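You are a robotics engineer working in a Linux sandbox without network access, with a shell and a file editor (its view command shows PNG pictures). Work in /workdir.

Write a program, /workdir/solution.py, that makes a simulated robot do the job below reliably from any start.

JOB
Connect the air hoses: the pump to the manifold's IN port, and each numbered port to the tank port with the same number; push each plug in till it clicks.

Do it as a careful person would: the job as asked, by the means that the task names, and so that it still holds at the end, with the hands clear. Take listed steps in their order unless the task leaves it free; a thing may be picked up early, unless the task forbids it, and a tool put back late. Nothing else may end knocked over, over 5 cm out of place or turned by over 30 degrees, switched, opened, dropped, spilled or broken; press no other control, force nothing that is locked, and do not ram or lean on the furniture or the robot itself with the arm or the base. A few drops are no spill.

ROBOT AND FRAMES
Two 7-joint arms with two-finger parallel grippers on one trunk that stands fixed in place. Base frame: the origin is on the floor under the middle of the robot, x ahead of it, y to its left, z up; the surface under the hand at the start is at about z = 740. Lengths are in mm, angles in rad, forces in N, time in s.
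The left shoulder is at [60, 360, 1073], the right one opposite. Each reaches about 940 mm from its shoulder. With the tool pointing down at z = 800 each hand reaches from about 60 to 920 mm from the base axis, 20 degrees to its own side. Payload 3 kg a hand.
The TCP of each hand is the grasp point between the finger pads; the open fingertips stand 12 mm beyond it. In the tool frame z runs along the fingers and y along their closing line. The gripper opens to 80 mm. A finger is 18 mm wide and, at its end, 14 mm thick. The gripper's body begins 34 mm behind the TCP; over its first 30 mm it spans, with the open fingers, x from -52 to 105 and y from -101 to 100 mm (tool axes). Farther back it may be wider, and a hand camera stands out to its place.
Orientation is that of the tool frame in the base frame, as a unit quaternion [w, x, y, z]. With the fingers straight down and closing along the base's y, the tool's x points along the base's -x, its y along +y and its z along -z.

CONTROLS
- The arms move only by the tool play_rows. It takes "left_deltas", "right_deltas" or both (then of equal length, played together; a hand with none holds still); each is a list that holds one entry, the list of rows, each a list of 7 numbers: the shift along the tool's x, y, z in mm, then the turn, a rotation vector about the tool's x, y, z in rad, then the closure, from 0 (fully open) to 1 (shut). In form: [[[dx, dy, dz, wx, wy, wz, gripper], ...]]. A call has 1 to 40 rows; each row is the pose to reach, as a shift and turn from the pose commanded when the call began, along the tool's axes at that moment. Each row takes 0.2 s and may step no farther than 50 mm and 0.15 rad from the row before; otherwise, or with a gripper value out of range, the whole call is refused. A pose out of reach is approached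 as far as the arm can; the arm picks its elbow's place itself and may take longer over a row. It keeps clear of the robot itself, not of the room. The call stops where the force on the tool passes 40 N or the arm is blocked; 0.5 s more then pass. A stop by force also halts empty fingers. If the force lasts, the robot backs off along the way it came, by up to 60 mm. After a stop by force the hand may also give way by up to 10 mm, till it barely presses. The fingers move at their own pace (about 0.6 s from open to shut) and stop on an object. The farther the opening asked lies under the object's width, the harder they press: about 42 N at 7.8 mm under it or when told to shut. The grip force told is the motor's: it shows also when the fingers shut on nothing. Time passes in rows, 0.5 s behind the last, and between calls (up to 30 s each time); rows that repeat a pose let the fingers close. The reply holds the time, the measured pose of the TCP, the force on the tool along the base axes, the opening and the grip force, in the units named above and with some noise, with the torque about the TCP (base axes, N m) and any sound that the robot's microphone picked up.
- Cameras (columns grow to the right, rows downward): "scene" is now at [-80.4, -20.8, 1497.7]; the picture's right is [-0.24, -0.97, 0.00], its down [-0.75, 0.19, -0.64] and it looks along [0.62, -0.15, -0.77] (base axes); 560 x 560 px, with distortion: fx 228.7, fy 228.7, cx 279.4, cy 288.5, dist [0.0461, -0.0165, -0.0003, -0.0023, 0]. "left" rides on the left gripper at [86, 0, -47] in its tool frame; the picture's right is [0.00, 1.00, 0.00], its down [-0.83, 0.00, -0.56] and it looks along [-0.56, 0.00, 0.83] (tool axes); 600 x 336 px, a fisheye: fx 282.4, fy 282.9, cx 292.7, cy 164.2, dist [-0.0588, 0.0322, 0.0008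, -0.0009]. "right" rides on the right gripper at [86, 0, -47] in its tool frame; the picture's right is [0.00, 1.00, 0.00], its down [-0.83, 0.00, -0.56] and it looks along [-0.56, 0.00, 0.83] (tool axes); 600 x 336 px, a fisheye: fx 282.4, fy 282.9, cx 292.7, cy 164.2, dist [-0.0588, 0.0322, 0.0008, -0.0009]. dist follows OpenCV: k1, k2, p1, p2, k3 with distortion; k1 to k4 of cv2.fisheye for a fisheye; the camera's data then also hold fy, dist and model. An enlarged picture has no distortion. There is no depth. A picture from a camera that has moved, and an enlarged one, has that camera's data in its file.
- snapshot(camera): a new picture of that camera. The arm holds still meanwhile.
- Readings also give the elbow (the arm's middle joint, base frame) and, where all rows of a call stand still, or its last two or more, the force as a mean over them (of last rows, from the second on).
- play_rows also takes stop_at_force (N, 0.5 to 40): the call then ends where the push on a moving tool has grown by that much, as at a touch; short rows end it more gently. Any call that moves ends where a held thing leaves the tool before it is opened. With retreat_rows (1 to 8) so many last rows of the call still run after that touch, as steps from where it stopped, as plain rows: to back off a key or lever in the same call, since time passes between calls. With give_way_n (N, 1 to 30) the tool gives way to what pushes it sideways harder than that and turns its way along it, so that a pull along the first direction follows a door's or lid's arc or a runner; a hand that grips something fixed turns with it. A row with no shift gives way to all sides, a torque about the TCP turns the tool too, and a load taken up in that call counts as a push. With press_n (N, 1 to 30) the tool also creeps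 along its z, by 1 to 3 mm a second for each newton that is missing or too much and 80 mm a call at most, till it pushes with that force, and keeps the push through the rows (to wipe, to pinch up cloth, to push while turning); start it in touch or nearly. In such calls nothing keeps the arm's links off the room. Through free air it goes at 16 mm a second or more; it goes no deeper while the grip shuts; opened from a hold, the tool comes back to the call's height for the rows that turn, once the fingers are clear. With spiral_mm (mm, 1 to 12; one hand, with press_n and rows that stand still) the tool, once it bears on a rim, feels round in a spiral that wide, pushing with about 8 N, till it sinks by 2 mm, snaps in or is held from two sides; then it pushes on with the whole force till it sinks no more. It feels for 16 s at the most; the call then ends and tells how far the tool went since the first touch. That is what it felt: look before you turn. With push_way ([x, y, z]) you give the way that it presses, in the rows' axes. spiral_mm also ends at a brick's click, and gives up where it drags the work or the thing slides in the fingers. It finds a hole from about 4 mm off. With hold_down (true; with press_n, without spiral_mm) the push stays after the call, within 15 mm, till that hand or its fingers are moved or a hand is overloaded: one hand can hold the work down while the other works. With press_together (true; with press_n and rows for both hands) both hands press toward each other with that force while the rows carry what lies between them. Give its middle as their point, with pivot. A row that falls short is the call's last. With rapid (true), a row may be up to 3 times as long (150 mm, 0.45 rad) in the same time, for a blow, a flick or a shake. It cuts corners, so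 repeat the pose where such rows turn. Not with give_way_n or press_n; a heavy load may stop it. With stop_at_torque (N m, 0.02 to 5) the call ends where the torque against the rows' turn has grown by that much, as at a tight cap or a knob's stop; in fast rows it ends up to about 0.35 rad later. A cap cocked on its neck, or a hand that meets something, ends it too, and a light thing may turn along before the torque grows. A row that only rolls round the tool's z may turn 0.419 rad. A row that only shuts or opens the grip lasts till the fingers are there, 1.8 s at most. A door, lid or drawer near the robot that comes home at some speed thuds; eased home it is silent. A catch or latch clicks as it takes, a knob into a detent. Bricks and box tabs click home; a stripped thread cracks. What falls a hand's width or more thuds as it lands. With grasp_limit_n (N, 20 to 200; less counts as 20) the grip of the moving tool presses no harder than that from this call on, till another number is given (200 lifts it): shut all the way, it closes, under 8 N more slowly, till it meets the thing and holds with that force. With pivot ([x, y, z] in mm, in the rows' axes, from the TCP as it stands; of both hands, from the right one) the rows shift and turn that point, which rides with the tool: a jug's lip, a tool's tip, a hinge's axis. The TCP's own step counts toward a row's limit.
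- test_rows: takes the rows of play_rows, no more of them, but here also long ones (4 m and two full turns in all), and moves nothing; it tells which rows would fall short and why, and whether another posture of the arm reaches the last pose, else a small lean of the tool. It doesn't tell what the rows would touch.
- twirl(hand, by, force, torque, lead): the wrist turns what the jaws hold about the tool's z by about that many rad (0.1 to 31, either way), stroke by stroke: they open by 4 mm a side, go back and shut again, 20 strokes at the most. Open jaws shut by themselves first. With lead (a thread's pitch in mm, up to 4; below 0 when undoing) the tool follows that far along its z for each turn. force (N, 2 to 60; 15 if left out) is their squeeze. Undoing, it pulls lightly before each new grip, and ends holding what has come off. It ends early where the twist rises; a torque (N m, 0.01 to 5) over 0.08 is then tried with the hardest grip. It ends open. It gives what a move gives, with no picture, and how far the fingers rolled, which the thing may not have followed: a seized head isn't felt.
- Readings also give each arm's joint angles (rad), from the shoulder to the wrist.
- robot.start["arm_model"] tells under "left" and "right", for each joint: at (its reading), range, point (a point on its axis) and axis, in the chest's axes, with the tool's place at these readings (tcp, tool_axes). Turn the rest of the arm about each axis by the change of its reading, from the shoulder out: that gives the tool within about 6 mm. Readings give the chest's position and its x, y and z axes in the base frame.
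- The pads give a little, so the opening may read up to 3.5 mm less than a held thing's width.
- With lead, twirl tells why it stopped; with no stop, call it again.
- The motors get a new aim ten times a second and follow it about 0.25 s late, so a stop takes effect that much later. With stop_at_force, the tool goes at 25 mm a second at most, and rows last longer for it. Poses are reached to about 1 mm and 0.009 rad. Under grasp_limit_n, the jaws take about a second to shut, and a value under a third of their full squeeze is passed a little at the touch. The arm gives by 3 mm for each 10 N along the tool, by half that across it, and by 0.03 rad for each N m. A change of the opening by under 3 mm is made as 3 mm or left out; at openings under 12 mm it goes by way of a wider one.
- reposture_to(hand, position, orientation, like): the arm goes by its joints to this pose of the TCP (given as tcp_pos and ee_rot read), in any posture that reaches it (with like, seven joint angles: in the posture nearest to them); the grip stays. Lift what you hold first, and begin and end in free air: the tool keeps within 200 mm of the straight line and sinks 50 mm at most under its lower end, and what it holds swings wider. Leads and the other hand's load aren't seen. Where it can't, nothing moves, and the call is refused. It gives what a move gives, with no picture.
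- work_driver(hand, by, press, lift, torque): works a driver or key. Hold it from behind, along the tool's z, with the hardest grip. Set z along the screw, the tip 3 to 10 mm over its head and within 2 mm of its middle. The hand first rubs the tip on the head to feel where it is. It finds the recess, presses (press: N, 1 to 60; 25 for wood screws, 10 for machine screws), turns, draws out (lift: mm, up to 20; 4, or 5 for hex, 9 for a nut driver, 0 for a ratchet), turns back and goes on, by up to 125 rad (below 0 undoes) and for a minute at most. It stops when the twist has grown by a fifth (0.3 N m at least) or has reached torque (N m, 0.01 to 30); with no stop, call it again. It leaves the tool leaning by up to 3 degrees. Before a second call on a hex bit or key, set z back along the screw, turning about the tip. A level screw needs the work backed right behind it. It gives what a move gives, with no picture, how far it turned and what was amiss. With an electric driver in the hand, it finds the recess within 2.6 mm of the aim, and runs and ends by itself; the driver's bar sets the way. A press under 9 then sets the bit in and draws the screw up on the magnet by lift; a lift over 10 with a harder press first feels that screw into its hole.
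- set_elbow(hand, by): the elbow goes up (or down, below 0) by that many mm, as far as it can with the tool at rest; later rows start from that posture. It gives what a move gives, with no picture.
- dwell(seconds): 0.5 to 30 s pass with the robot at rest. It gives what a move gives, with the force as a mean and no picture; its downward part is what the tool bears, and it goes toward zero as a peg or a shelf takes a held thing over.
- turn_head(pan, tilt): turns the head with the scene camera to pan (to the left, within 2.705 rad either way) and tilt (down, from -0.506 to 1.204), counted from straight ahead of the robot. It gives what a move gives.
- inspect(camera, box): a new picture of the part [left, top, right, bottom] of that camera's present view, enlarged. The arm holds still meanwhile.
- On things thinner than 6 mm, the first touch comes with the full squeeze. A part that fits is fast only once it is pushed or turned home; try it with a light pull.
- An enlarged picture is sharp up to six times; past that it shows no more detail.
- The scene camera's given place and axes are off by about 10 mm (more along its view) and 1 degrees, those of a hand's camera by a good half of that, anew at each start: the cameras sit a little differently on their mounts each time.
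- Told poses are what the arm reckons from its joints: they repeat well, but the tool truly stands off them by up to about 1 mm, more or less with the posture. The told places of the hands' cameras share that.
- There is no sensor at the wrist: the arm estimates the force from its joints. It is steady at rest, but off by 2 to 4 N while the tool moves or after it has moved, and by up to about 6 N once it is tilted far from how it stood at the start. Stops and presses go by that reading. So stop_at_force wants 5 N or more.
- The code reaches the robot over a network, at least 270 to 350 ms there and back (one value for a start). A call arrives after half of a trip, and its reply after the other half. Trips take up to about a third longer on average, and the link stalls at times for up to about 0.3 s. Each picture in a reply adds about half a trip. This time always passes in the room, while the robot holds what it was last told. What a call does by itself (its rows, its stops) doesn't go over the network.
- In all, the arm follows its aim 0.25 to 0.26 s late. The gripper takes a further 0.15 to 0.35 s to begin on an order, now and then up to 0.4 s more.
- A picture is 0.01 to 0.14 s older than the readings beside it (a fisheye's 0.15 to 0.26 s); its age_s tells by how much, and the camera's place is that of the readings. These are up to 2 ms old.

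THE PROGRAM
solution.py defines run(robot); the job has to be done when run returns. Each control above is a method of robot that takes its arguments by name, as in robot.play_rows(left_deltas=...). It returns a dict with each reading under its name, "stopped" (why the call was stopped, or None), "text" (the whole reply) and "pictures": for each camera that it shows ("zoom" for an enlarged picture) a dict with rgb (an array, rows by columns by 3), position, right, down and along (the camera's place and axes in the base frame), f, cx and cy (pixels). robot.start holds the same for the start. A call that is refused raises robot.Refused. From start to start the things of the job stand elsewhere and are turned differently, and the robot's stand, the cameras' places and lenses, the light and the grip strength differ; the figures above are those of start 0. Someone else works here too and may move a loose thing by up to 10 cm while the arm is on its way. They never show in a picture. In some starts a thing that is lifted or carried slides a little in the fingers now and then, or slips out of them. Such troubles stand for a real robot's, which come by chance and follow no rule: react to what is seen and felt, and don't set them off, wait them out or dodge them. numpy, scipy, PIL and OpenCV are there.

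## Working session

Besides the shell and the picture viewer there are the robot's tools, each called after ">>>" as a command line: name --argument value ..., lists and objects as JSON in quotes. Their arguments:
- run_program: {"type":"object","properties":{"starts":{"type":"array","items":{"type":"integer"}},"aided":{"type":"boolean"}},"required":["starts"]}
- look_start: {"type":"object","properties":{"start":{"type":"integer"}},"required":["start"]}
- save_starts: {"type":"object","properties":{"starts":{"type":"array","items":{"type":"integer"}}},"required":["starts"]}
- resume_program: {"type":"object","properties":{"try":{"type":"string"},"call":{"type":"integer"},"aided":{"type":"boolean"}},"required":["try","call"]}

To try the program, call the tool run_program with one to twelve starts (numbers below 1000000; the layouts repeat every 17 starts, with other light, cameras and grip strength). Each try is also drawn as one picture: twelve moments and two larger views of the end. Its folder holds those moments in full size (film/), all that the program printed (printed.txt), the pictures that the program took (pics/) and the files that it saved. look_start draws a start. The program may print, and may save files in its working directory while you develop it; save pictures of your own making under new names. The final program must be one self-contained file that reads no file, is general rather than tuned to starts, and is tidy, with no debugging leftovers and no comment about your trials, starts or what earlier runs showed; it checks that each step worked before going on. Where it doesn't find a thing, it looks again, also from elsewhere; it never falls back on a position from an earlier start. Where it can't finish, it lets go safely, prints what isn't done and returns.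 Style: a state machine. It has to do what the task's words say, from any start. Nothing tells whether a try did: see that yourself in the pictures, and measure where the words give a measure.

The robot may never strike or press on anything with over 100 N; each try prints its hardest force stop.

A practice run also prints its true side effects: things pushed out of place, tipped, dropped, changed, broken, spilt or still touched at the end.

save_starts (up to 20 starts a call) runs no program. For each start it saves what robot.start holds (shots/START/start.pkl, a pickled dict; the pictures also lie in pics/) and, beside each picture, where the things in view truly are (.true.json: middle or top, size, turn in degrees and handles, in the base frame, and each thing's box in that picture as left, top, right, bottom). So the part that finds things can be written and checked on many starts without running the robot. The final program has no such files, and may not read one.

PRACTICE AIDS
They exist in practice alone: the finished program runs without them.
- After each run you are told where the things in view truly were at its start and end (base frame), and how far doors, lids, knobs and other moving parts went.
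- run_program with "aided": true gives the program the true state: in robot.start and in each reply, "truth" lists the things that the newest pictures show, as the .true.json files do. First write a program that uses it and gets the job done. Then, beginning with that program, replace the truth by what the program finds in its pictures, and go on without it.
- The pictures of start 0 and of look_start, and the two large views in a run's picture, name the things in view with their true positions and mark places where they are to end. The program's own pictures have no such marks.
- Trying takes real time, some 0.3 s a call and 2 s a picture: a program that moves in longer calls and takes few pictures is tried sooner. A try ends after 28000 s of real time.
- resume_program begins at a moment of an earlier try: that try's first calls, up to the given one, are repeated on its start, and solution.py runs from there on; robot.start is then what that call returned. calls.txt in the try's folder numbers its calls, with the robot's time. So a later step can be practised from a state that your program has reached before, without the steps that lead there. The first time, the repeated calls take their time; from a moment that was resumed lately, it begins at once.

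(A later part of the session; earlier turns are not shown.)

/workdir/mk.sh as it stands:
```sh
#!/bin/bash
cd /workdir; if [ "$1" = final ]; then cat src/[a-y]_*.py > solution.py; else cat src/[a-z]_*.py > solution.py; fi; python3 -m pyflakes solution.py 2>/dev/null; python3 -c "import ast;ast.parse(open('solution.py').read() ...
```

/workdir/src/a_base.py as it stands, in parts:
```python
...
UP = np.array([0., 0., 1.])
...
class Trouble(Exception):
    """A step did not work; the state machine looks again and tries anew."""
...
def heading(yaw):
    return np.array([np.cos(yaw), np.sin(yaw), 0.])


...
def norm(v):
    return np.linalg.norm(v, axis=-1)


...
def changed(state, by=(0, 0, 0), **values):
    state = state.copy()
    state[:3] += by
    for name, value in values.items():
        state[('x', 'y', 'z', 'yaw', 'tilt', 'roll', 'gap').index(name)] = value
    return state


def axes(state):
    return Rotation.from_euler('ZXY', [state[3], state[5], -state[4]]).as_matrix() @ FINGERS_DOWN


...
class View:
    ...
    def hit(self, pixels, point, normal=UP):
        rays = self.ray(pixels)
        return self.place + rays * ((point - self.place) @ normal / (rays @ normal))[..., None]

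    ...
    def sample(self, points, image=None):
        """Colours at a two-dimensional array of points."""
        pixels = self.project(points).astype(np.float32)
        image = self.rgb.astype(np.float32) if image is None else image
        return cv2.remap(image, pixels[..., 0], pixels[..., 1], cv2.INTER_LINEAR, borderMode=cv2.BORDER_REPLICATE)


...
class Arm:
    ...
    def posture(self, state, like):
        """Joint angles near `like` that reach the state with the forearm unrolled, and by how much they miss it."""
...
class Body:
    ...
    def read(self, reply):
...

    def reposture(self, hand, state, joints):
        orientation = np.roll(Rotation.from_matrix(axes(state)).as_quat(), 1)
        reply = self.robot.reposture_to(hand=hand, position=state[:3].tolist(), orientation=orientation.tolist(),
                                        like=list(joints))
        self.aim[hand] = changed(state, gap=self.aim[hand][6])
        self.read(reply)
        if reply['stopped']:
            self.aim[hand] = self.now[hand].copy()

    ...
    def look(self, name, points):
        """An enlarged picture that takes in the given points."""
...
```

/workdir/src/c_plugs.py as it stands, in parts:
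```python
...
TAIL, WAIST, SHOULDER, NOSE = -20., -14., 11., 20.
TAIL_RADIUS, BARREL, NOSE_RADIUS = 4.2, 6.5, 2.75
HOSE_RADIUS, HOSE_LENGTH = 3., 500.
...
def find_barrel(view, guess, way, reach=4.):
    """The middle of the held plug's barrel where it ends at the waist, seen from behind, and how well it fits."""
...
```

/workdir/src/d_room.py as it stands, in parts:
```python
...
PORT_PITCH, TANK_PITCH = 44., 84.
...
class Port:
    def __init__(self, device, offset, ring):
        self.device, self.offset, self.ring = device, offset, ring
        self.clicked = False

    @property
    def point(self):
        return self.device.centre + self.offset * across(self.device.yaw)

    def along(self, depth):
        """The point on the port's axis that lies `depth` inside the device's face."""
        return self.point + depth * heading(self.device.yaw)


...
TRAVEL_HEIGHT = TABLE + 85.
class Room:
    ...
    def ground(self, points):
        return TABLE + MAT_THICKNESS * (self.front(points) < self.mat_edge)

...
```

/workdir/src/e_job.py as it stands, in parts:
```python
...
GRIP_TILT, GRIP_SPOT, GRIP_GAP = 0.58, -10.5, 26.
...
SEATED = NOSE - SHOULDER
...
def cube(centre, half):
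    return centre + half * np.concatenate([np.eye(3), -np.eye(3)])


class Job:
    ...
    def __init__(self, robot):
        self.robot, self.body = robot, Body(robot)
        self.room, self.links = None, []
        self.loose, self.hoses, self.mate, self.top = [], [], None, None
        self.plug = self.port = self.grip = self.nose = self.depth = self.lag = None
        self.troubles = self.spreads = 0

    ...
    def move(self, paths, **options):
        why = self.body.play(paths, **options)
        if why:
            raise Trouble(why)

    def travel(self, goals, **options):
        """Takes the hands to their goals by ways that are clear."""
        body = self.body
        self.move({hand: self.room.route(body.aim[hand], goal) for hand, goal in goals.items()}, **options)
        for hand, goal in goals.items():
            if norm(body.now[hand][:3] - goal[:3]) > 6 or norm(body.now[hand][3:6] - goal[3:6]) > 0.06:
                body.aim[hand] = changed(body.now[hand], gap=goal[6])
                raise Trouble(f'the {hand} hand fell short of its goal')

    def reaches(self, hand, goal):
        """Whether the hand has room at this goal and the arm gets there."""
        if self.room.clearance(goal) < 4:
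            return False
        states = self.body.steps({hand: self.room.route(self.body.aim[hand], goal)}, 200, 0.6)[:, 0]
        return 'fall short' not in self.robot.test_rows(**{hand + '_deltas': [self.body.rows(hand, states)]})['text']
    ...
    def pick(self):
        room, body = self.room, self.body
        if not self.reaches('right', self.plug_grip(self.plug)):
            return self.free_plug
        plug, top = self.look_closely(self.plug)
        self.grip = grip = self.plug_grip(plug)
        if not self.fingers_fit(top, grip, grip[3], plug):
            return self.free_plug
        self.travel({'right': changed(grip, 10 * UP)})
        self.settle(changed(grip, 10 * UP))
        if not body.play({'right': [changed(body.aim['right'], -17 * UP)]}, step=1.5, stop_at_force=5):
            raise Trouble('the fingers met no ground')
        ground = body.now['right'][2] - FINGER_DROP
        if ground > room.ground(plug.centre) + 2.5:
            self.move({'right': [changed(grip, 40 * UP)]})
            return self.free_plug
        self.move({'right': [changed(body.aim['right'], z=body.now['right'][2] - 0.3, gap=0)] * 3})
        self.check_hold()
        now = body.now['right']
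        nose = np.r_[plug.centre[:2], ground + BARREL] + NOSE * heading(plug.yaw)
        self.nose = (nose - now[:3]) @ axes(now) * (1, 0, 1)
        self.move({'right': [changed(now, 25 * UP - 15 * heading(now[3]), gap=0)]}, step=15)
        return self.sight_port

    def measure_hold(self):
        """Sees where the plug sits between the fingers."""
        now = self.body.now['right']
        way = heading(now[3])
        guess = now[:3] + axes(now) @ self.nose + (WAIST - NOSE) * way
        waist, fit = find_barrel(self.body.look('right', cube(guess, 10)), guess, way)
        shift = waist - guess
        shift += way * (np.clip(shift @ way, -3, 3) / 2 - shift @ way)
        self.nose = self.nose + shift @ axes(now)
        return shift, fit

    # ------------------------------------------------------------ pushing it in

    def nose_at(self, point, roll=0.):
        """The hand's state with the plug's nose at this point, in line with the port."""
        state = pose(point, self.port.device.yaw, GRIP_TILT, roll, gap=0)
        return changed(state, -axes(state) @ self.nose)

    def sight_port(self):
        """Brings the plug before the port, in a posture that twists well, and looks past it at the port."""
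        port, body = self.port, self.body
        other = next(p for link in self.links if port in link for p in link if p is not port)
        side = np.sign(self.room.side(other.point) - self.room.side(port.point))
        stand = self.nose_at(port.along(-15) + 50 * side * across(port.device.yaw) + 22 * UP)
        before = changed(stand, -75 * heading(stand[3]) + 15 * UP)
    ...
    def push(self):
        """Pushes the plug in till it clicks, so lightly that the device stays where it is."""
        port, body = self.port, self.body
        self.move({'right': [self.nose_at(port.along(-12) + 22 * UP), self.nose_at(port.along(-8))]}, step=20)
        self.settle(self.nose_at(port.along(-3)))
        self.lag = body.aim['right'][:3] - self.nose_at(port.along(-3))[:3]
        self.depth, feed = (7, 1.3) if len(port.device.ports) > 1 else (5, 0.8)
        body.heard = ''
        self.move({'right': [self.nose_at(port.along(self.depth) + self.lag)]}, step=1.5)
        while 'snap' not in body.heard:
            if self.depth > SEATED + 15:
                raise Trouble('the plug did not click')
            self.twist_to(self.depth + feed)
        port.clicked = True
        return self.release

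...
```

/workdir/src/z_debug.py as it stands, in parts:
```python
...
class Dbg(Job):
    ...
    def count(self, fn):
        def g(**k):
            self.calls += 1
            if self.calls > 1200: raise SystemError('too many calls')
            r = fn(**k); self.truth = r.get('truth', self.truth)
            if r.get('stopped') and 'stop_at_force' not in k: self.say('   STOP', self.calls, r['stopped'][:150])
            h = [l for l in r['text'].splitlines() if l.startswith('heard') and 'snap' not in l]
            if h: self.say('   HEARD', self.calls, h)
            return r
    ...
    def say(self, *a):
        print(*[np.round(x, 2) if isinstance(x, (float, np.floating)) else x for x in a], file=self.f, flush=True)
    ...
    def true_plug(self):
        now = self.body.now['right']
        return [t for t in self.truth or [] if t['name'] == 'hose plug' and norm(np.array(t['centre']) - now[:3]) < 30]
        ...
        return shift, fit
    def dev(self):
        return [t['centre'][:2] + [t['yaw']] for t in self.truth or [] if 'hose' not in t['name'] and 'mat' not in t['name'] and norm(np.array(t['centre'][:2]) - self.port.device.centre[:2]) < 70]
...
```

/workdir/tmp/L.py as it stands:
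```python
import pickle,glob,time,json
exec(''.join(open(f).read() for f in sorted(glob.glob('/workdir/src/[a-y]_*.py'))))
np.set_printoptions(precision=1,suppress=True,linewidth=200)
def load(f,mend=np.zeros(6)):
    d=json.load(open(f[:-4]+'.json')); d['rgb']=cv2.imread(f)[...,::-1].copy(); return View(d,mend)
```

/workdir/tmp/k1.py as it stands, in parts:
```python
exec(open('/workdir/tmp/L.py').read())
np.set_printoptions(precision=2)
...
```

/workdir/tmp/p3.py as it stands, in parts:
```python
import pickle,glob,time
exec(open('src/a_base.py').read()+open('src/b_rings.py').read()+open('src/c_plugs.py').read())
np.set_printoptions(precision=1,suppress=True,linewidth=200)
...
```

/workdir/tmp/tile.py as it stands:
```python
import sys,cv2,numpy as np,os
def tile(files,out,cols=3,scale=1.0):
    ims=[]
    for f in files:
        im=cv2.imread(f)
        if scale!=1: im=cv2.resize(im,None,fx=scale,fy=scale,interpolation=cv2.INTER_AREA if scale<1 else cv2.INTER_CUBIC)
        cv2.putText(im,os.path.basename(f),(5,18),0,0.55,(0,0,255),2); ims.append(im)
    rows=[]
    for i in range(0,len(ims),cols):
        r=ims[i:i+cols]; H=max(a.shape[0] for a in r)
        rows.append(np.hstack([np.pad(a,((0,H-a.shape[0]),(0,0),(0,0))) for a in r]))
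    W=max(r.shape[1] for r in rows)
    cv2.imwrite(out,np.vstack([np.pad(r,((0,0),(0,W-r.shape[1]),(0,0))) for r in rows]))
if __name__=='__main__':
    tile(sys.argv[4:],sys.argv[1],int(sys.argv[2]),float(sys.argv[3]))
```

View /workdir/tmp/a.png

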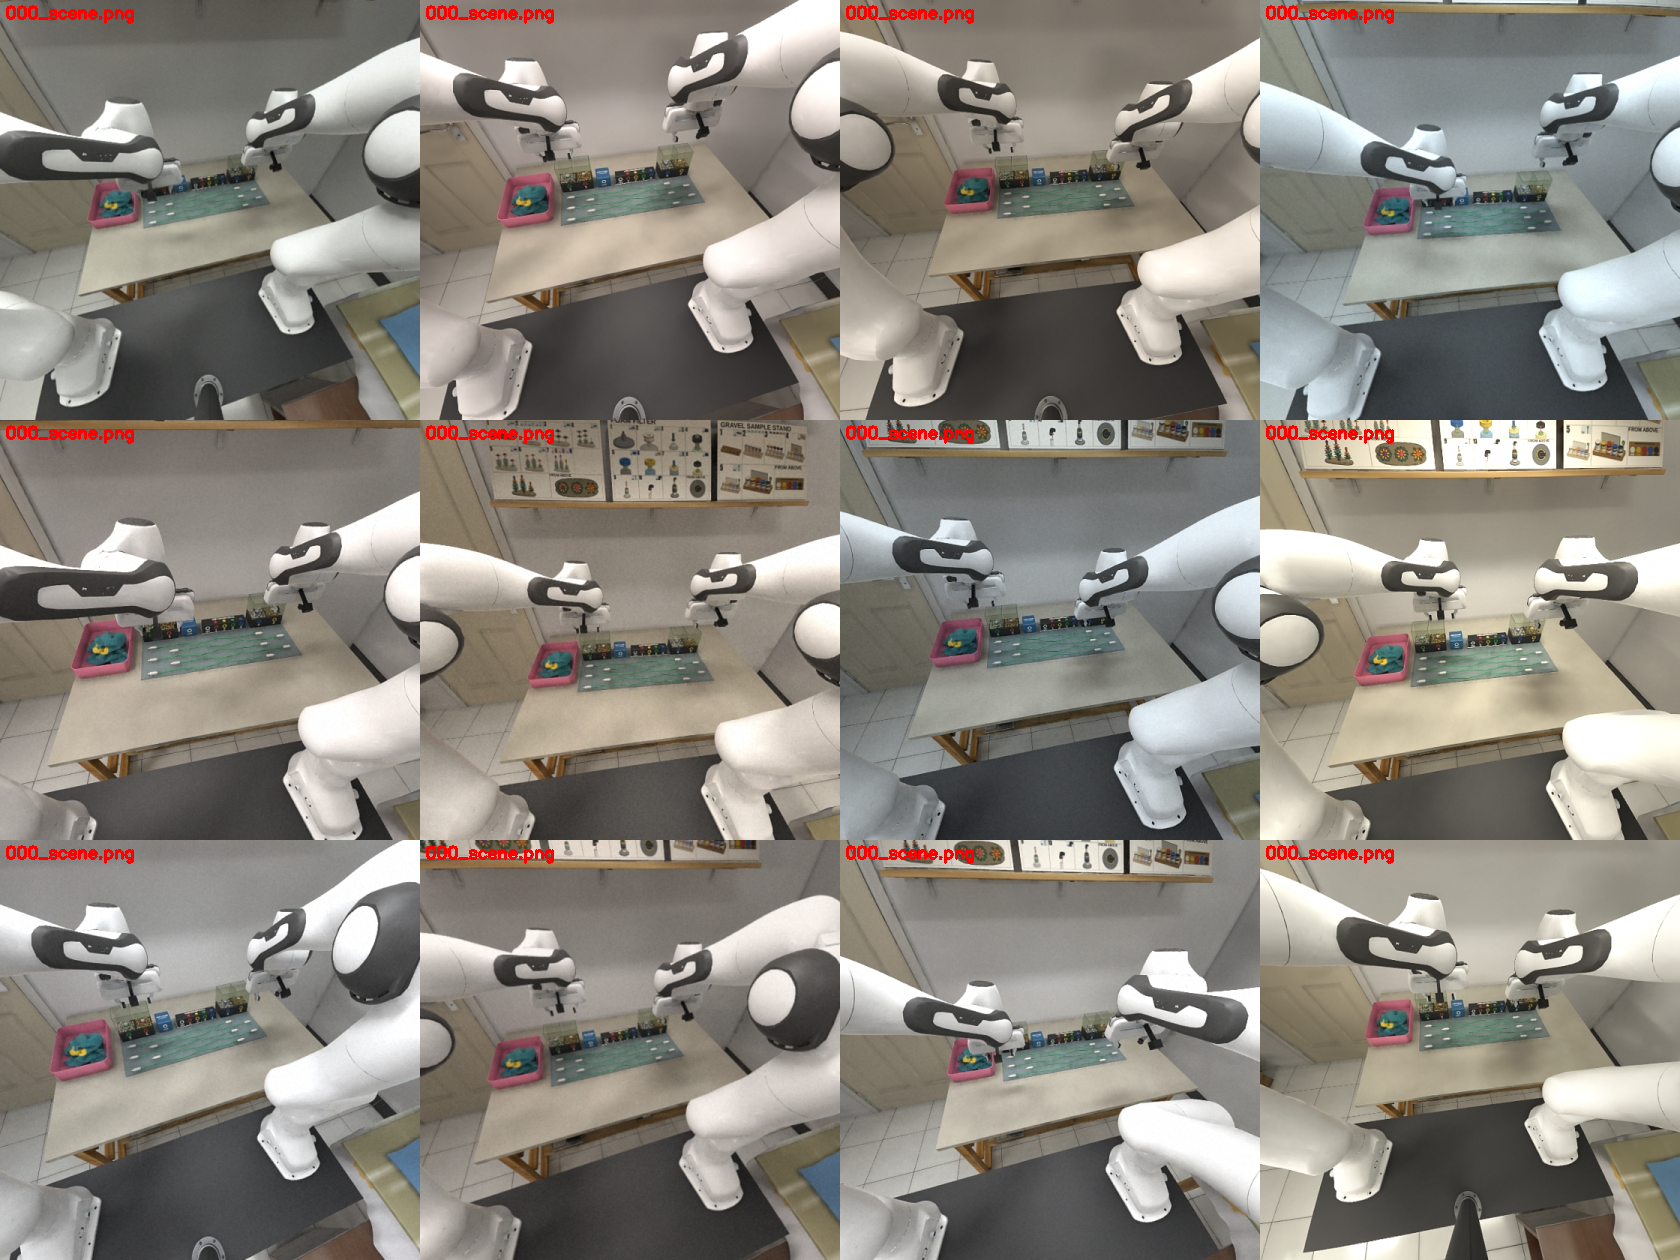

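```bash
cd /workdir && python3 - <<'E'
exec(open('tmp/L.py').read())
zs=sorted(glob.glob(f'runs/035_start3/pics/*_zoom.png'))
print([(f[-12:-9],round(load(f).axes[2,2],1),int(load(f).focal[0])) for f in zs][-40:])
E
```

```text
[('269', np.float64(-0.4), 1419), ('288', np.float64(-0.8), 1055), ('289', np.float64(-0.8), 1235), ('290', np.float64(-0.8), 1235), ('296', np.float64(-0.8), 699), ('306', np.float64(-0.4), 1328), ('307', np.float64(-0.4), 1412), ('322', np.float64(-0.8), 1055), ('323', np.float64(-0.8), 1235), ('324', np.float64(-0.8), 1235), ('329', np.float64(-1.0), 697), ('341', np.float64(-0.4), 1364), ('342', np.float64(-0.4), 1414), ('357', np.float64(-0.8), 1055), ('358', np.float64(-0.8), 1235), ('359', np.float64(-0.8), 1235), ('365', np.float64(-1.0), 737), ('375', np.float64(-0.4), 1328), ('376', np.float64(-0.4), 1414), ('397', np.float64(-0.8), 1055), ('398', np.float64(-0.8), 1235), ('399', np.float64(-0.8), 1235), ('404', np.float64(-1.0), 696), ('415', np.float64(-0.4), 1374), ('417', np.float64(-0.4), 1423), ('438', np.float64(-0.8), 1055), ('439', np.float64(-0.8), 1235), ('440', np.float64(-0.8), 1235), ('445', np.float64(-1.0), 961), ('457', np.float64(-0.4), 1322), ('458', np.float64(-0.4), 1419), ('508', np.float64(-0.8), 1055), ('509', np.float64(-0.8), 1235), ('510', np.float64(-0.8), 1235), ('515', np.float64(-1.0), 963), ('527', np.float64(-0.4), 1331), ('528', np.float64(-0.4), 1423), ('546', np.float64(-0.8), 1055), ('547', np.float64(-0.8), 1235), ('548', np.float64(-0.8), 1235)]
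```

```bash
cd /workdir && python3 tmp/tile.py tmp/a.png 3 0.8 runs/035_start3/pics/{307,342,376,417,458,528}_zoom.png; cat runs/035_start3/pics/458_zoom.json; echo; cat runs/035_start3/pics/000_right.json
```

```text
{"position": [591.3, -97.7, 811.0], "right": [0.0255, 0.9997, 0.0005], "down": [0.3829, -0.0102, 0.9238], "along": [0.9235, -0.0233, -0.383], "f": 1419.1, "cx": 280.5, "cy": -237.7, "age_s": 0.199}
{"position": [468.9, -410.0, 1155.9], "right": [-0.0002, 1.0, 0.0002], "down": [0.8263, 0.0, 0.5633], "along": [0.5633, 0.0002, -0.8263], "f": 282.4, "cx": 292.7, "cy": 164.2, "fy": 282.9, "dist": [-0.0588, 0.0322, 0.0008, -0.0009], "model": "fisheye", "age_s": 0.201}
```

View /workdir/tmp/a.png

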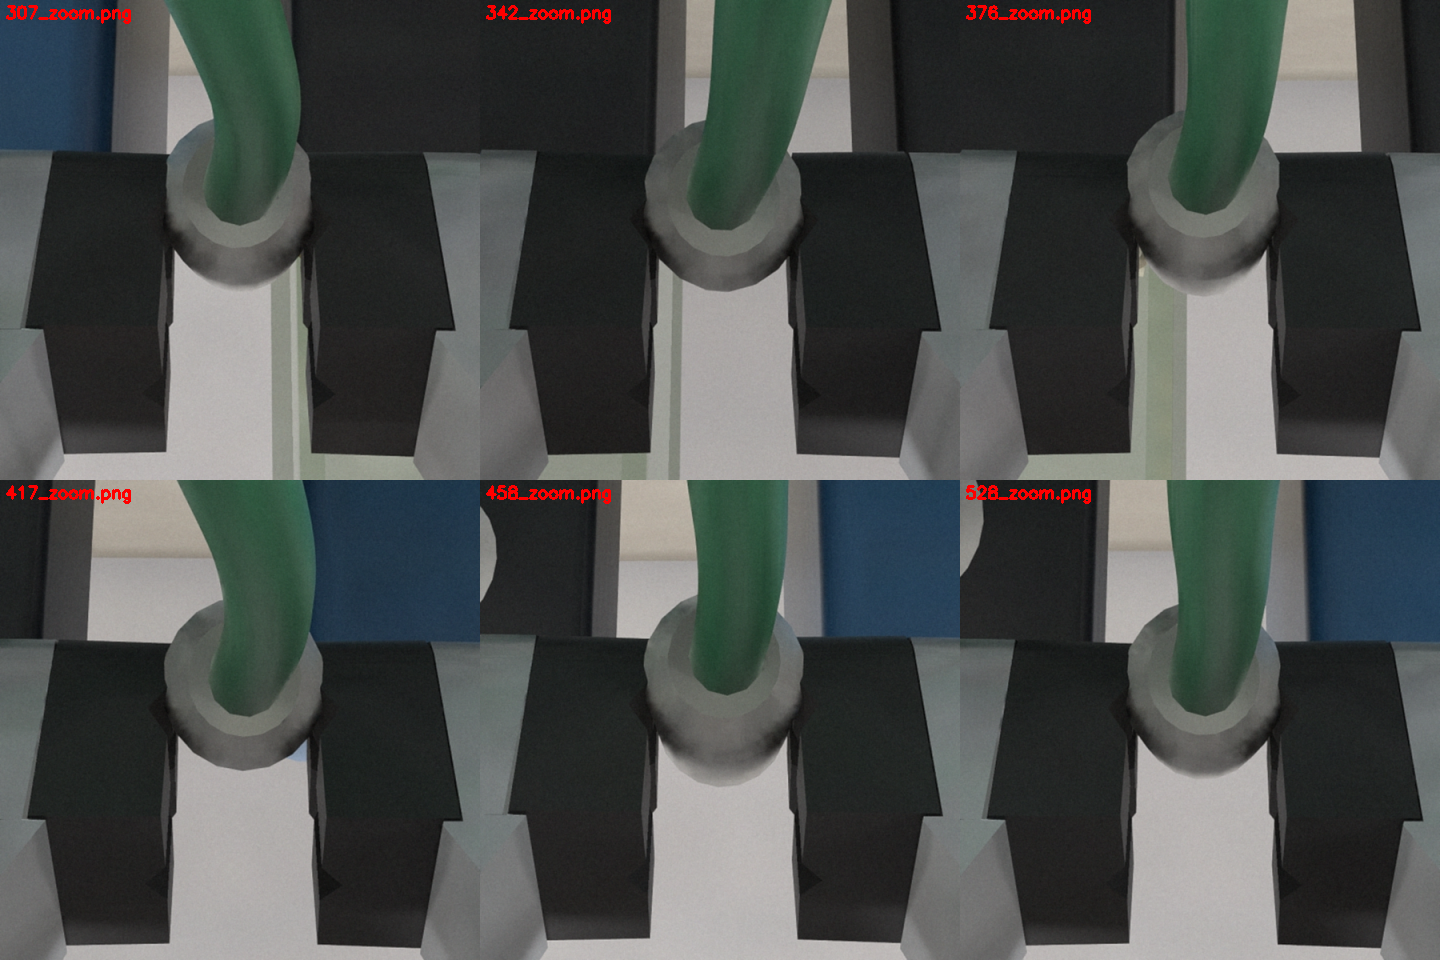

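```bash
cd /workdir && cat >> src/c_plugs.py <<'E'


def find_pitch(view, tail, way):
    """The held plug's tail and how far its nose is raised, from its outline's height over the hose on a dark ground."""
    heights = np.arange(-2, 17, 0.05)
    grid = tail + heights[:, None, None] * UP + np.linspace(-1, 1, 9)[:, None] * np.cross(UP, way)
    level = np.log(cv2.GaussianBlur(view.sample(grid), (0, 0), 2).mean(1) + 15)
    hose_top = heights[np.argmin(np.gradient(level[:, 1] - level[:, 0]) * (heights < 8))]
    outline = heights[np.argmin(np.gradient(level[:, 0]) * (heights > hose_top + 2.3))]
    pitches, rims = np.arange(-0.1, 0.35, 0.002), np.array([[WAIST], [SHOULDER]]) - TAIL
    distance, eye = (tail - view.place) @ way, (view.place - tail) @ UP
    tops = hose_top - HOSE_RADIUS + rims * np.sin(pitches) + BARREL
    expected = eye + ((tops - eye) * distance / (distance + rims)).max(0)
    pitch = pitches[np.argmin(((expected - outline) / 0.15)**2 + (pitches / 0.035)**2)]
    return tail + (hose_top - HOSE_RADIUS) * UP, pitch
E
python3 - <<'E'
src=open('/workdir/tmp/L.py').read().replace("for f in sorted(glob.glob('/workdir/src/[a-y]_*.py'))))","for f in sorted(glob.glob('/workdir/src/[a-y]_*.py'))).replace('np.argmin(np.gradient(level[:, 0]) *','np.argmax(abs(np.gradient(level[:, 0])) *').replace('* UP, pitch','* UP, pitch, hose_top, outline, eye'))")
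exec(src)
import re
for run in ('035_start3','035_start10','034_start3','034_start10'):
    tilts=[int(re.search(r'true-model \[[^]]*\] (\d+)',l).group(1)) for l in open(f'/workdir/runs/{run}/log.txt') if 'hold [' in l]
    fs=[f for f in sorted(glob.glob(f'/workdir/runs/{run}/pics/*_zoom.png')) if abs(load(f).axes[2,2]+0.39)<0.06 and load(f).focal[0]>1200][1::2]
    for f,t in zip(fs,tilts):
        v=load(f); way=v.axes[:,2]*(1,1,0); way/=norm(way)
        guess=v.hit(np.array([300.,255.]),v.place+91*way,way)
        waist,fit=find_barrel(v,guess,way)
        tail,p,h,o,e=find_pitch(v,waist-6*way,way)
        print(run,f[-12:-9],t-90,'est %.1f'%np.degrees(p),'hose %.2f outline %.2f eye %.1f dist %.1f'%(h,o,e,(waist-v.place)@way))
E
```

```text
035_start3 114 0 est 1.5 hose 2.40 outline 6.50 eye 5.8 dist 95.3
035_start3 163 0 est 1.0 hose 2.25 outline 6.55 eye 7.1 dist 96.8
035_start3 200 0 est 1.6 hose 2.30 outline 6.45 eye 5.7 dist 96.3
035_start3 236 0 est 1.3 hose 2.35 outline 6.60 eye 6.7 dist 97.3
035_start3 269 0 est 1.6 hose 2.35 outline 6.40 eye 5.3 dist 96.3
035_start3 307 2 est 2.1 hose 2.15 outline 6.55 eye 5.7 dist 96.8
035_start3 342 1 est 2.1 hose 2.25 outline 6.50 eye 5.3 dist 96.3
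035_start3 376 4 est 2.6 hose 2.70 outline 7.65 eye 7.5 dist 101.1
035_start3 417 0 est 0.7 hose 2.70 outline 6.50 eye 6.2 dist 96.8
035_start3 458 5 est 6.5 hose 2.10 outline 8.70 eye 7.0 dist 98.4
035_start3 528 2 est 1.6 hose 2.40 outline 6.60 eye 6.0 dist 96.3
035_start10 118 0 est 1.0 hose 2.45 outline 6.40 eye 6.0 dist 101.1
035_start10 154 1 est 1.8 hose 2.35 outline 6.45 eye 5.1 dist 100.0
035_start10 190 0 est 0.9 hose 2.55 outline 6.40 eye 5.9 dist 101.1
035_start10 227 0 est 1.5 hose 2.40 outline 6.35 eye 5.1 dist 101.1
035_start10 262 1 est 1.4 hose 2.55 outline 6.25 eye 4.4 dist 101.1
035_start10 296 1 est 1.4 hose 2.50 outline 6.50 eye 5.6 dist 101.1
035_start10 334 0 est 1.1 hose 2.55 outline 6.45 eye 5.7 dist 101.1
035_start10 368 1 est 1.7 hose 2.50 outline 6.45 eye 4.9 dist 101.1
035_start10 403 0 est 1.0 hose 2.50 outline 6.40 eye 5.8 dist 101.1
035_start10 442 0 est 1.3 hose 2.45 outline 6.40 eye 5.5 dist 101.1
034_start3 116 0 est 1.3 hose 2.35 outline 6.50 eye 6.4 dist 95.8
034_start3 156 2 est 2.3 hose 1.90 outline 6.50 eye 6.0 dist 96.3
034_start3 194 1 est 1.3 hose 2.50 outline 6.50 eye 5.9 dist 95.3
034_start3 231 0 est 1.7 hose 2.10 outline 6.60 eye 6.8 dist 99.5
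034_start3 266 0 est 1.3 hose 2.50 outline 6.55 eye 6.1 dist 97.3
034_start10 120 1 est 1.3 hose 2.40 outline 6.35 eye 5.6 dist 101.1
034_start10 155 1 est 2.3 hose 2.10 outline 6.35 eye 4.8 dist 101.1
034_start10 194 0 est 0.7 hose 2.70 outline 6.50 eye 6.3 dist 101.1
034_start10 231 1 est 1.6 hose 2.50 outline 6.45 eye 5.0 dist 101.1
034_start10 266 0 est 1.4 hose 2.45 outline 6.35 eye 5.3 dist 101.1
```

```bash
cd /workdir && python3 - <<'E'
def rep(a,b):
    global s
    assert s.count(a)==1,(s.count(a),a)
    s=s.replace(a,b)
p='src/c_plugs.py'; s=open(p).read()
i=s.index("def find_pitch")
s=s[:i]+'''def find_pitch(view, tail, way):
    """The held plug's tail and how far its nose is raised, from its outline's height over the hose on a dark ground."""
    heights = np.arange(-2, 15, 0.05)
    grid = tail + heights[:, None, None] * UP + np.linspace(-1, 1, 9)[:, None] * np.cross(UP, way)
    level = np.log(cv2.GaussianBlur(view.sample(grid), (0, 0), 2).mean(1) + 15)
    axis = heights[np.argmin(np.gradient(level[:, 1] - level[:, 0]) * (heights < 6))] - MOUTH_RADIUS
    outline = heights[np.argmin(np.gradient(level[:, 0]) * (abs(heights - axis - 9) < 4))]
    pitches, rims = np.arange(-0.1, 0.35, 0.002), np.array([[WAIST], [SHOULDER]]) - TAIL
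    distance, eye = (tail - view.place) @ way, (view.place - tail) @ UP
    expected = eye + ((axis + rims * np.sin(pitches) + BARREL - eye) * distance / (distance + rims)).max(0)
    return tail + axis * UP, pitches[np.argmin(((expected - outline) / 0.15)**2 + (pitches / 0.035)**2)]
'''
rep("TAIL_RADIUS, BARREL, NOSE_RADIUS = 4.2, 6.5, 2.75","MOUTH_RADIUS, TAIL_RADIUS, BARREL, NOSE_RADIUS = 2.5, 4.2, 6.5, 2.75")
open(p,'w').write(s)

p='src/e_job.py'; s=open(p).read()
rep('''        self.nose = (nose - now[:3]) @ axes(now) * (1, 0, 1)
''','''        self.nose, self.tilt = (nose - now[:3]) @ axes(now) * (1, 0, 1), GRIP_TILT
''')
rep("self.port.device.yaw, GRIP_TILT, roll, gap=0)","self.port.device.yaw, self.tilt, roll, gap=0)")
rep("self.nose = self.depth = self.lag = None","self.nose = self.tilt = self.depth = self.lag = None")
rep('''        return shift, fit

''','''        return shift, fit

    def level_plug(self):
        """Sees whether the plug has tipped between the fingers, and tilts the hand to make up for it."""
        now = self.body.now['right']
        way = heading(now[3])
        guess = now[:3] + axes(now) @ self.nose + (TAIL - NOSE) * way
        tail, pitch = find_pitch(self.body.look('right', cube(guess, 10)), guess, way)
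        self.nose = (tail + (NOSE - TAIL) * (np.cos(pitch) * way + np.sin(pitch) * UP) - now[:3]) @ axes(now)
        self.tilt = GRIP_TILT - min(pitch, 0.03 if len(self.port.device.ports) == 2 else 0.17)
        self.pitch = pitch, tail - guess
        if pitch - (GRIP_TILT - self.tilt) > 0.05:
            raise Trouble('the plug has tipped in the fingers')

''')
rep('''        self.move({'right': [self.nose_at(port.along(-12) + 22 * UP), self.nose_at(port.along(-8))]}, step=20)
''','''        self.move({'right': [self.nose_at(port.along(-12) + 22 * UP), self.nose_at(port.along(-10) + 7 * UP)]}, step=20)
        self.level_plug()
        self.move({'right': [self.nose_at(port.along(-8))]})
''')
rep("(7, 1.3) if len(port.device.ports) > 1 else (5, 0.8)","(7, 1.3) if port.firm else (5, 0.8)")
rep("if self.depth > SEATED + 15:","if self.depth > SEATED + (10 if len(port.device.ports) == 1 else 20):")
rep('''        for hand, goal in goals.items():
            if norm(body.now[hand][:3] - goal[:3]) > 6 or norm(body.now[hand][3:6] - goal[3:6]) > 0.06:
                body.aim[hand] = changed(body.now[hand], gap=goal[6])
                raise Trouble(f'the {hand} hand fell short of its goal')
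''','''        for hand, goal in goals.items():
            if not body.arrived(hand):
                raised = changed(goal, z=max(goal[2], TRAVEL_HEIGHT + 60))
                self.move({hand: [changed(body.now[hand], z=raised[2], gap=goal[6])]})
                body.reposture(hand, raised, body.arms[hand].posture(raised, body.joints[hand])[0])
                self.move({hand: [goal]}, **options)
            if not body.arrived(hand):
                body.aim[hand] = changed(body.now[hand], gap=goal[6])
                raise Trouble(f'the {hand} hand fell short of its goal')
''')
open(p,'w').write(s)

p='src/a_base.py'; s=open(p).read()
rep('''    def reposture(self''','''    def arrived(self, hand):
        miss = self.now[hand] - self.aim[hand]
        return norm(miss[:3]) < 6 and norm(miss[3:6]) < 0.06

    def reposture(self''')
open(p,'w').write(s)
p='src/d_room.py'; s=open(p).read()
rep('''    def along(self, depth):''','''    @property
    def firm(self):
        """Whether a push here meets enough of the device's weight not to slide or turn it at once."""
        return len(self.device.ports) > 1 and abs(self.offset) < 1.5 * PORT_PITCH

    def along(self, depth):''')
open(p,'w').write(s)
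p='src/z_debug.py'; s=open(p).read()
rep("    def dev(self):",'''    def level_plug(self):
        try: super().level_plug()
        finally:
            now = self.body.now['right']; t = self.true_plug(); p = self.pitch[0]
            self.say('   pitch', np.degrees(p), self.pitch[1], *(['true', t[0]['tilt'] - 90, np.array(t[0]['centre']) - (now[:3] + axes(now) @ self.nose - 20 * (heading(now[3]) + p * UP))] if t else []))
    def dev(self):''')
rep("            h = [l for l","            if fn.__name__ == 'reposture_to' or 'like' in k: self.say('   repost', self.calls, k['hand'])\n            h = [l for l")
open(p,'w').write(s)
E
sed -i "s/if fn.__name__ == 'reposture_to' or 'like' in k/if 'like' in k and self.nose is None/" src/z_debug.py; ./mk.sh; nproc
```

```text
2
```

>>> run_program --starts '[18,22,26,31]' --aided true

```text
start 18: the program ran to its end; ended at 452 s after 228 calls; force stops 0; side effects: none; picture: runs/036_start18/film.png
truly, at the start (base frame, mm): green air hose middle [692.0, -138.0, 748.0]; hose plug middle [697.0, 131.0, 751.0], turned -165.0 degrees; hose plug middle [687.0, -407.0, 752.0], turned -33.0 degrees; green air hose middle [652.0, -237.0, 748.0]; hose plug middle [657.0, 32.0, 751.0], turned -165.0 degrees; hose plug middle [647.0, -507.0, 752.0], turned -33.0 degrees; green air hose middle [616.0, -137.0, 748.0]; hose plug middle [621.0, 132.0, 751.0], turned -165.0 degrees; hose plug middle [611.0, -406.0, 751.0], turned -10.0 degrees; green air hose middle [576.0, -236.0, 748.0]; hose plug middle [581.0, 33.0, 751.0], turned -157.0 degrees; hose plug middle [571.0, -505.0, 751.0], turned -10.0 degrees; green air hose middle [540.0, -135.0, 748.0]; hose plug middle [545.0, 134.0, 751.0],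 turned -156.0 degrees; hose plug middle [535.0, -405.0, 751.0], turned -11.0 degrees; green and red twin tank middle [791.0, 85.0, 822.0], turned -91.0 degrees
truly, at the end (base frame, mm): green air hose middle [512.0, -320.0, 756.0]; hose plug middle [455.0, -510.0, 752.0], turned 179.0 degrees; hose plug middle [731.0, -282.0, 786.0], turned 151.0 degrees; green air hose middle [561.0, -236.0, 748.0]; hose plug middle [570.0, 33.0, 752.0], turned 179.0 degrees; hose plug middle [560.0, -504.0, 752.0], turned -179.0 degrees; green air hose middle [460.0, -232.0, 743.0]; hose plug middle [468.0, 37.0, 747.0], turned -1.0 degrees; hose plug middle [437.0, -500.0, 747.0], turned 171.0 degrees; green air hose middle [408.0, -229.0, 743.0]; hose plug middle [414.0, 40.0, 746.0], turned 179.0 degrees; hose plug middle [400.0, -498.0, 747.0], turned -3.0 degrees; green air hose middle [352.0, -229.0, 743.0]; hose plug middle [358.0, 41.0, 746.0], turned 179.0 degrees; hose plug middle [345.0, -498.0, 747.0], turned -6.0 degrees; blue and yellow twin tank middle [782.0, -465.0, 822.0], turned -91.0 degrees
push: the plug has tipped in the fingers
push: the plug has tipped in the fingers
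survey: the next plug is not in sight
survey: the next plug is not in sight
survey: the next plug is not in sight
survey: the next plug is not in sight
not done: the hose between the manifold and the left tank
not done: the hose between the right tank and the manifold
not done: the hose between the manifold and the left tank
not done: the hose between the right tank and the manifold
not done: the hose between the manifold and the pump

start 22: the program ran to its end; ended at 275 s after 163 calls; force stops 0; side effects: none; picture: runs/036_start22/film.png
truly, at the start (base frame, mm): green air hose middle [678.0, -127.0, 748.0]; hose plug middle [682.0, 142.0, 751.0], turned -165.0 degrees; hose plug middle [674.0, -396.0, 752.0], turned -33.0 degrees; green air hose middle [638.0, -226.0, 748.0]; hose plug middle [642.0, 43.0, 751.0], turned -165.0 degrees; hose plug middle [634.0, -496.0, 752.0], turned -33.0 degrees; green air hose middle [602.0, -126.0, 748.0]; hose plug middle [606.0, 143.0, 751.0], turned -165.0 degrees; hose plug middle [598.0, -395.0, 751.0], turned -10.0 degrees; green air hose middle [562.0, -225.0, 748.0]; hose plug middle [566.0, 44.0, 751.0], turned -157.0 degrees; hose plug middle [559.0, -495.0, 751.0], turned -10.0 degrees; green air hose middle [526.0, -125.0, 748.0]; hose plug middle [530.0, 144.0, 751.0], turned -156.0 degrees; hose plug middle [522.0, -394.0, 751.0], turned -10.0 degrees; green and red twin tank middle [776.0, 97.0, 822.0], turned -91.0 degrees
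truly, at the end (base frame, mm): green air hose middle [678.0, -127.0, 748.0]; hose plug middle [682.0, 142.0, 751.0], turned -165.0 degrees; hose plug middle [674.0, -396.0, 752.0], turned -33.0 degrees; green air hose middle [638.0, -226.0, 748.0]; hose plug middle [642.0, 43.0, 751.0], turned -165.0 degrees; hose plug middle [634.0, -496.0, 752.0], turned -33.0 degrees; green air hose middle [602.0, -126.0, 748.0]; hose plug middle [606.0, 143.0, 751.0], turned -165.0 degrees; hose plug middle [598.0, -395.0, 751.0], turned -10.0 degrees; green air hose middle [562.0, -225.0, 748.0]; hose plug middle [566.0, 44.0, 751.0], turned -157.0 degrees; hose plug middle [559.0, -495.0, 751.0], turned -10.0 degrees; green air hose middle [526.0, -125.0, 748.0]; hose plug middle [530.0, 144.0, 751.0], turned -156.0 degrees; hose plug middle [522.0, -394.0, 751.0], turned -10.0 degrees; blue and yellow twin tank middle [768.0, -453.0, 822.0], turned -91.0 degrees
find_devices: the views of the manifold disagree
find_devices: the views of the manifold disagree
find_devices: the views of the manifold disagree
find_devices: the views of the manifold disagree
find_devices: the views of the manifold disagree
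find_devices: the views of the manifold disagree
not done: the devices were not found, and no hose is connected

start 26: the program ran to its end; ended at 495 s after 255 calls; force stops 0; side effects: none; picture: runs/036_start26/film.png
truly, at the start (base frame, mm): green air hose middle [733.0, -138.0, 748.0]; hose plug middle [730.0, 131.0, 751.0], turned -164.0 degrees; hose plug middle [736.0, -407.0, 752.0], turned -32.0 degrees; green air hose middle [696.0, -238.0, 748.0]; hose plug middle [694.0, 31.0, 751.0], turned -163.0 degrees; hose plug middle [699.0, -508.0, 752.0], turned -32.0 degrees; green air hose middle [657.0, -139.0, 748.0]; hose plug middle [654.0, 130.0, 751.0], turned -163.0 degrees; hose plug middle [660.0, -408.0, 751.0], turned -8.0 degrees; green air hose middle [620.0, -239.0, 748.0]; hose plug middle [618.0, 30.0, 751.0], turned -156.0 degrees; hose plug middle [623.0, -508.0, 751.0], turned -9.0 degrees; green air hose middle [581.0, -140.0, 748.0]; hose plug middle [578.0, 130.0, 751.0], turned -154.0 degrees; hose plug middle [584.0, -409.0, 751.0], turned -9.0 degrees; green and red twin tank middle [826.0, 88.0, 822.0], turned -89.0 degrees
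truly, at the end (base frame, mm): green air hose middle [551.0, -207.0, 755.0]; hose plug middle [467.0, 1.0, 747.0], turned 170.0 degrees; hose plug middle [775.0, -280.0, 786.0], turned 126.0 degrees; green air hose middle [606.0, -240.0, 748.0]; hose plug middle [609.0, 29.0, 752.0], turned 179.0 degrees; hose plug middle [613.0, -508.0, 752.0], turned -177.0 degrees; green air hose middle [507.0, -238.0, 743.0]; hose plug middle [505.0, 31.0, 746.0], turned -179.0 degrees; hose plug middle [509.0, -508.0, 747.0], turned -1.0 degrees; green air hose middle [447.0, -235.0, 743.0]; hose plug middle [461.0, 33.0, 746.0], turned -10.0 degrees; hose plug middle [454.0, -504.0, 747.0], turned 0.0 degrees; green air hose middle [396.0, -239.0, 743.0]; hose plug middle [395.0, 30.0, 747.0], turned -176.0 degrees; hose plug middle [400.0, -508.0, 747.0], turned -2.0 degrees; blue and yellow twin tank middle [832.0, -462.0, 822.0], turned -89.0 degrees
push: the plug has tipped in the fingers
free_plug: the right hand has lost its hold
free_plug: the right hand has lost its hold
free_plug: the right hand has lost its hold
free_plug: the right hand has lost its hold
free_plug: the right hand has lost its hold
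not done: the hose between the manifold and the left tank
not done: the hose between the right tank and the manifold
not done: the hose between the manifold and the left tank
not done: the hose between the right tank and the manifold
not done: the hose between the manifold and the pump

start 31: the program ran to its end; ended at 1334 s after 613 calls; force stops 0; side effects: none; picture: runs/036_start31/film.png
truly, at the start (base frame, mm): green air hose middle [677.0, -130.0, 748.0]; hose plug middle [677.0, 140.0, 751.0], turned -101.0 degrees; hose plug middle [677.0, -399.0, 751.0], turned -6.0 degrees; green air hose middle [639.0, -230.0, 748.0]; hose plug middle [639.0, 40.0, 751.0], turned -95.0 degrees; hose plug middle [639.0, -499.0, 751.0], turned -5.0 degrees; green air hose middle [601.0, -130.0, 748.0]; hose plug middle [601.0, 140.0, 751.0], turned -129.0 degrees; hose plug middle [601.0, -399.0, 751.0], turned -4.0 degrees; green air hose middle [563.0, -230.0, 748.0]; hose plug middle [563.0, 39.0, 751.0], turned -30.0 degrees; hose plug middle [563.0, -499.0, 751.0], turned -5.0 degrees; green air hose middle [525.0, -130.0, 748.0]; hose plug middle [525.0, 139.0, 751.0], turned -30.0 degrees; hose plug middle [525.0, -399.0, 751.0], turned -5.0 degrees; blue and yellow twin tank middle [772.0, -455.0, 822.0], turned -90.0 degrees
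truly, at the end (base frame, mm): green air hose middle [643.0, -69.0, 763.0]; hose plug middle [727.0, 136.0, 787.0], turned 84.0 degrees; hose plug middle [736.0, -271.0, 787.0], turned 93.0 degrees; green air hose middle [605.0, -365.0, 764.0]; hose plug middle [737.0, -229.0, 786.0], turned -79.0 degrees; hose plug middle [724.0, -499.0, 786.0], turned -160.0 degrees; green air hose middle [603.0, -66.0, 763.0]; hose plug middle [727.0, 53.0, 786.0], turned 79.0 degrees; hose plug middle [738.0, -184.0, 786.0], turned 102.0 degrees; green air hose middle [592.0, -368.0, 764.0]; hose plug middle [735.0, -316.0, 786.0], turned -83.0 degrees; hose plug middle [723.0, -416.0, 787.0], turned 115.0 degrees; green air hose middle [595.0, -109.0, 766.0]; hose plug middle [723.0, -48.0, 787.0], turned 75.0 degrees; hose plug middle [739.0, -141.0, 786.0], turned 98.0 degrees; blue and yellow twin tank middle [780.0, -456.0, 822.0], turned -89.0 degrees
find_devices: the views of the manifold disagree
find_devices: the views of the manifold disagree
push: the plug has tipped in the fingers
push: the plug has tipped in the fingers
push: the plug has tipped in the fingers
```

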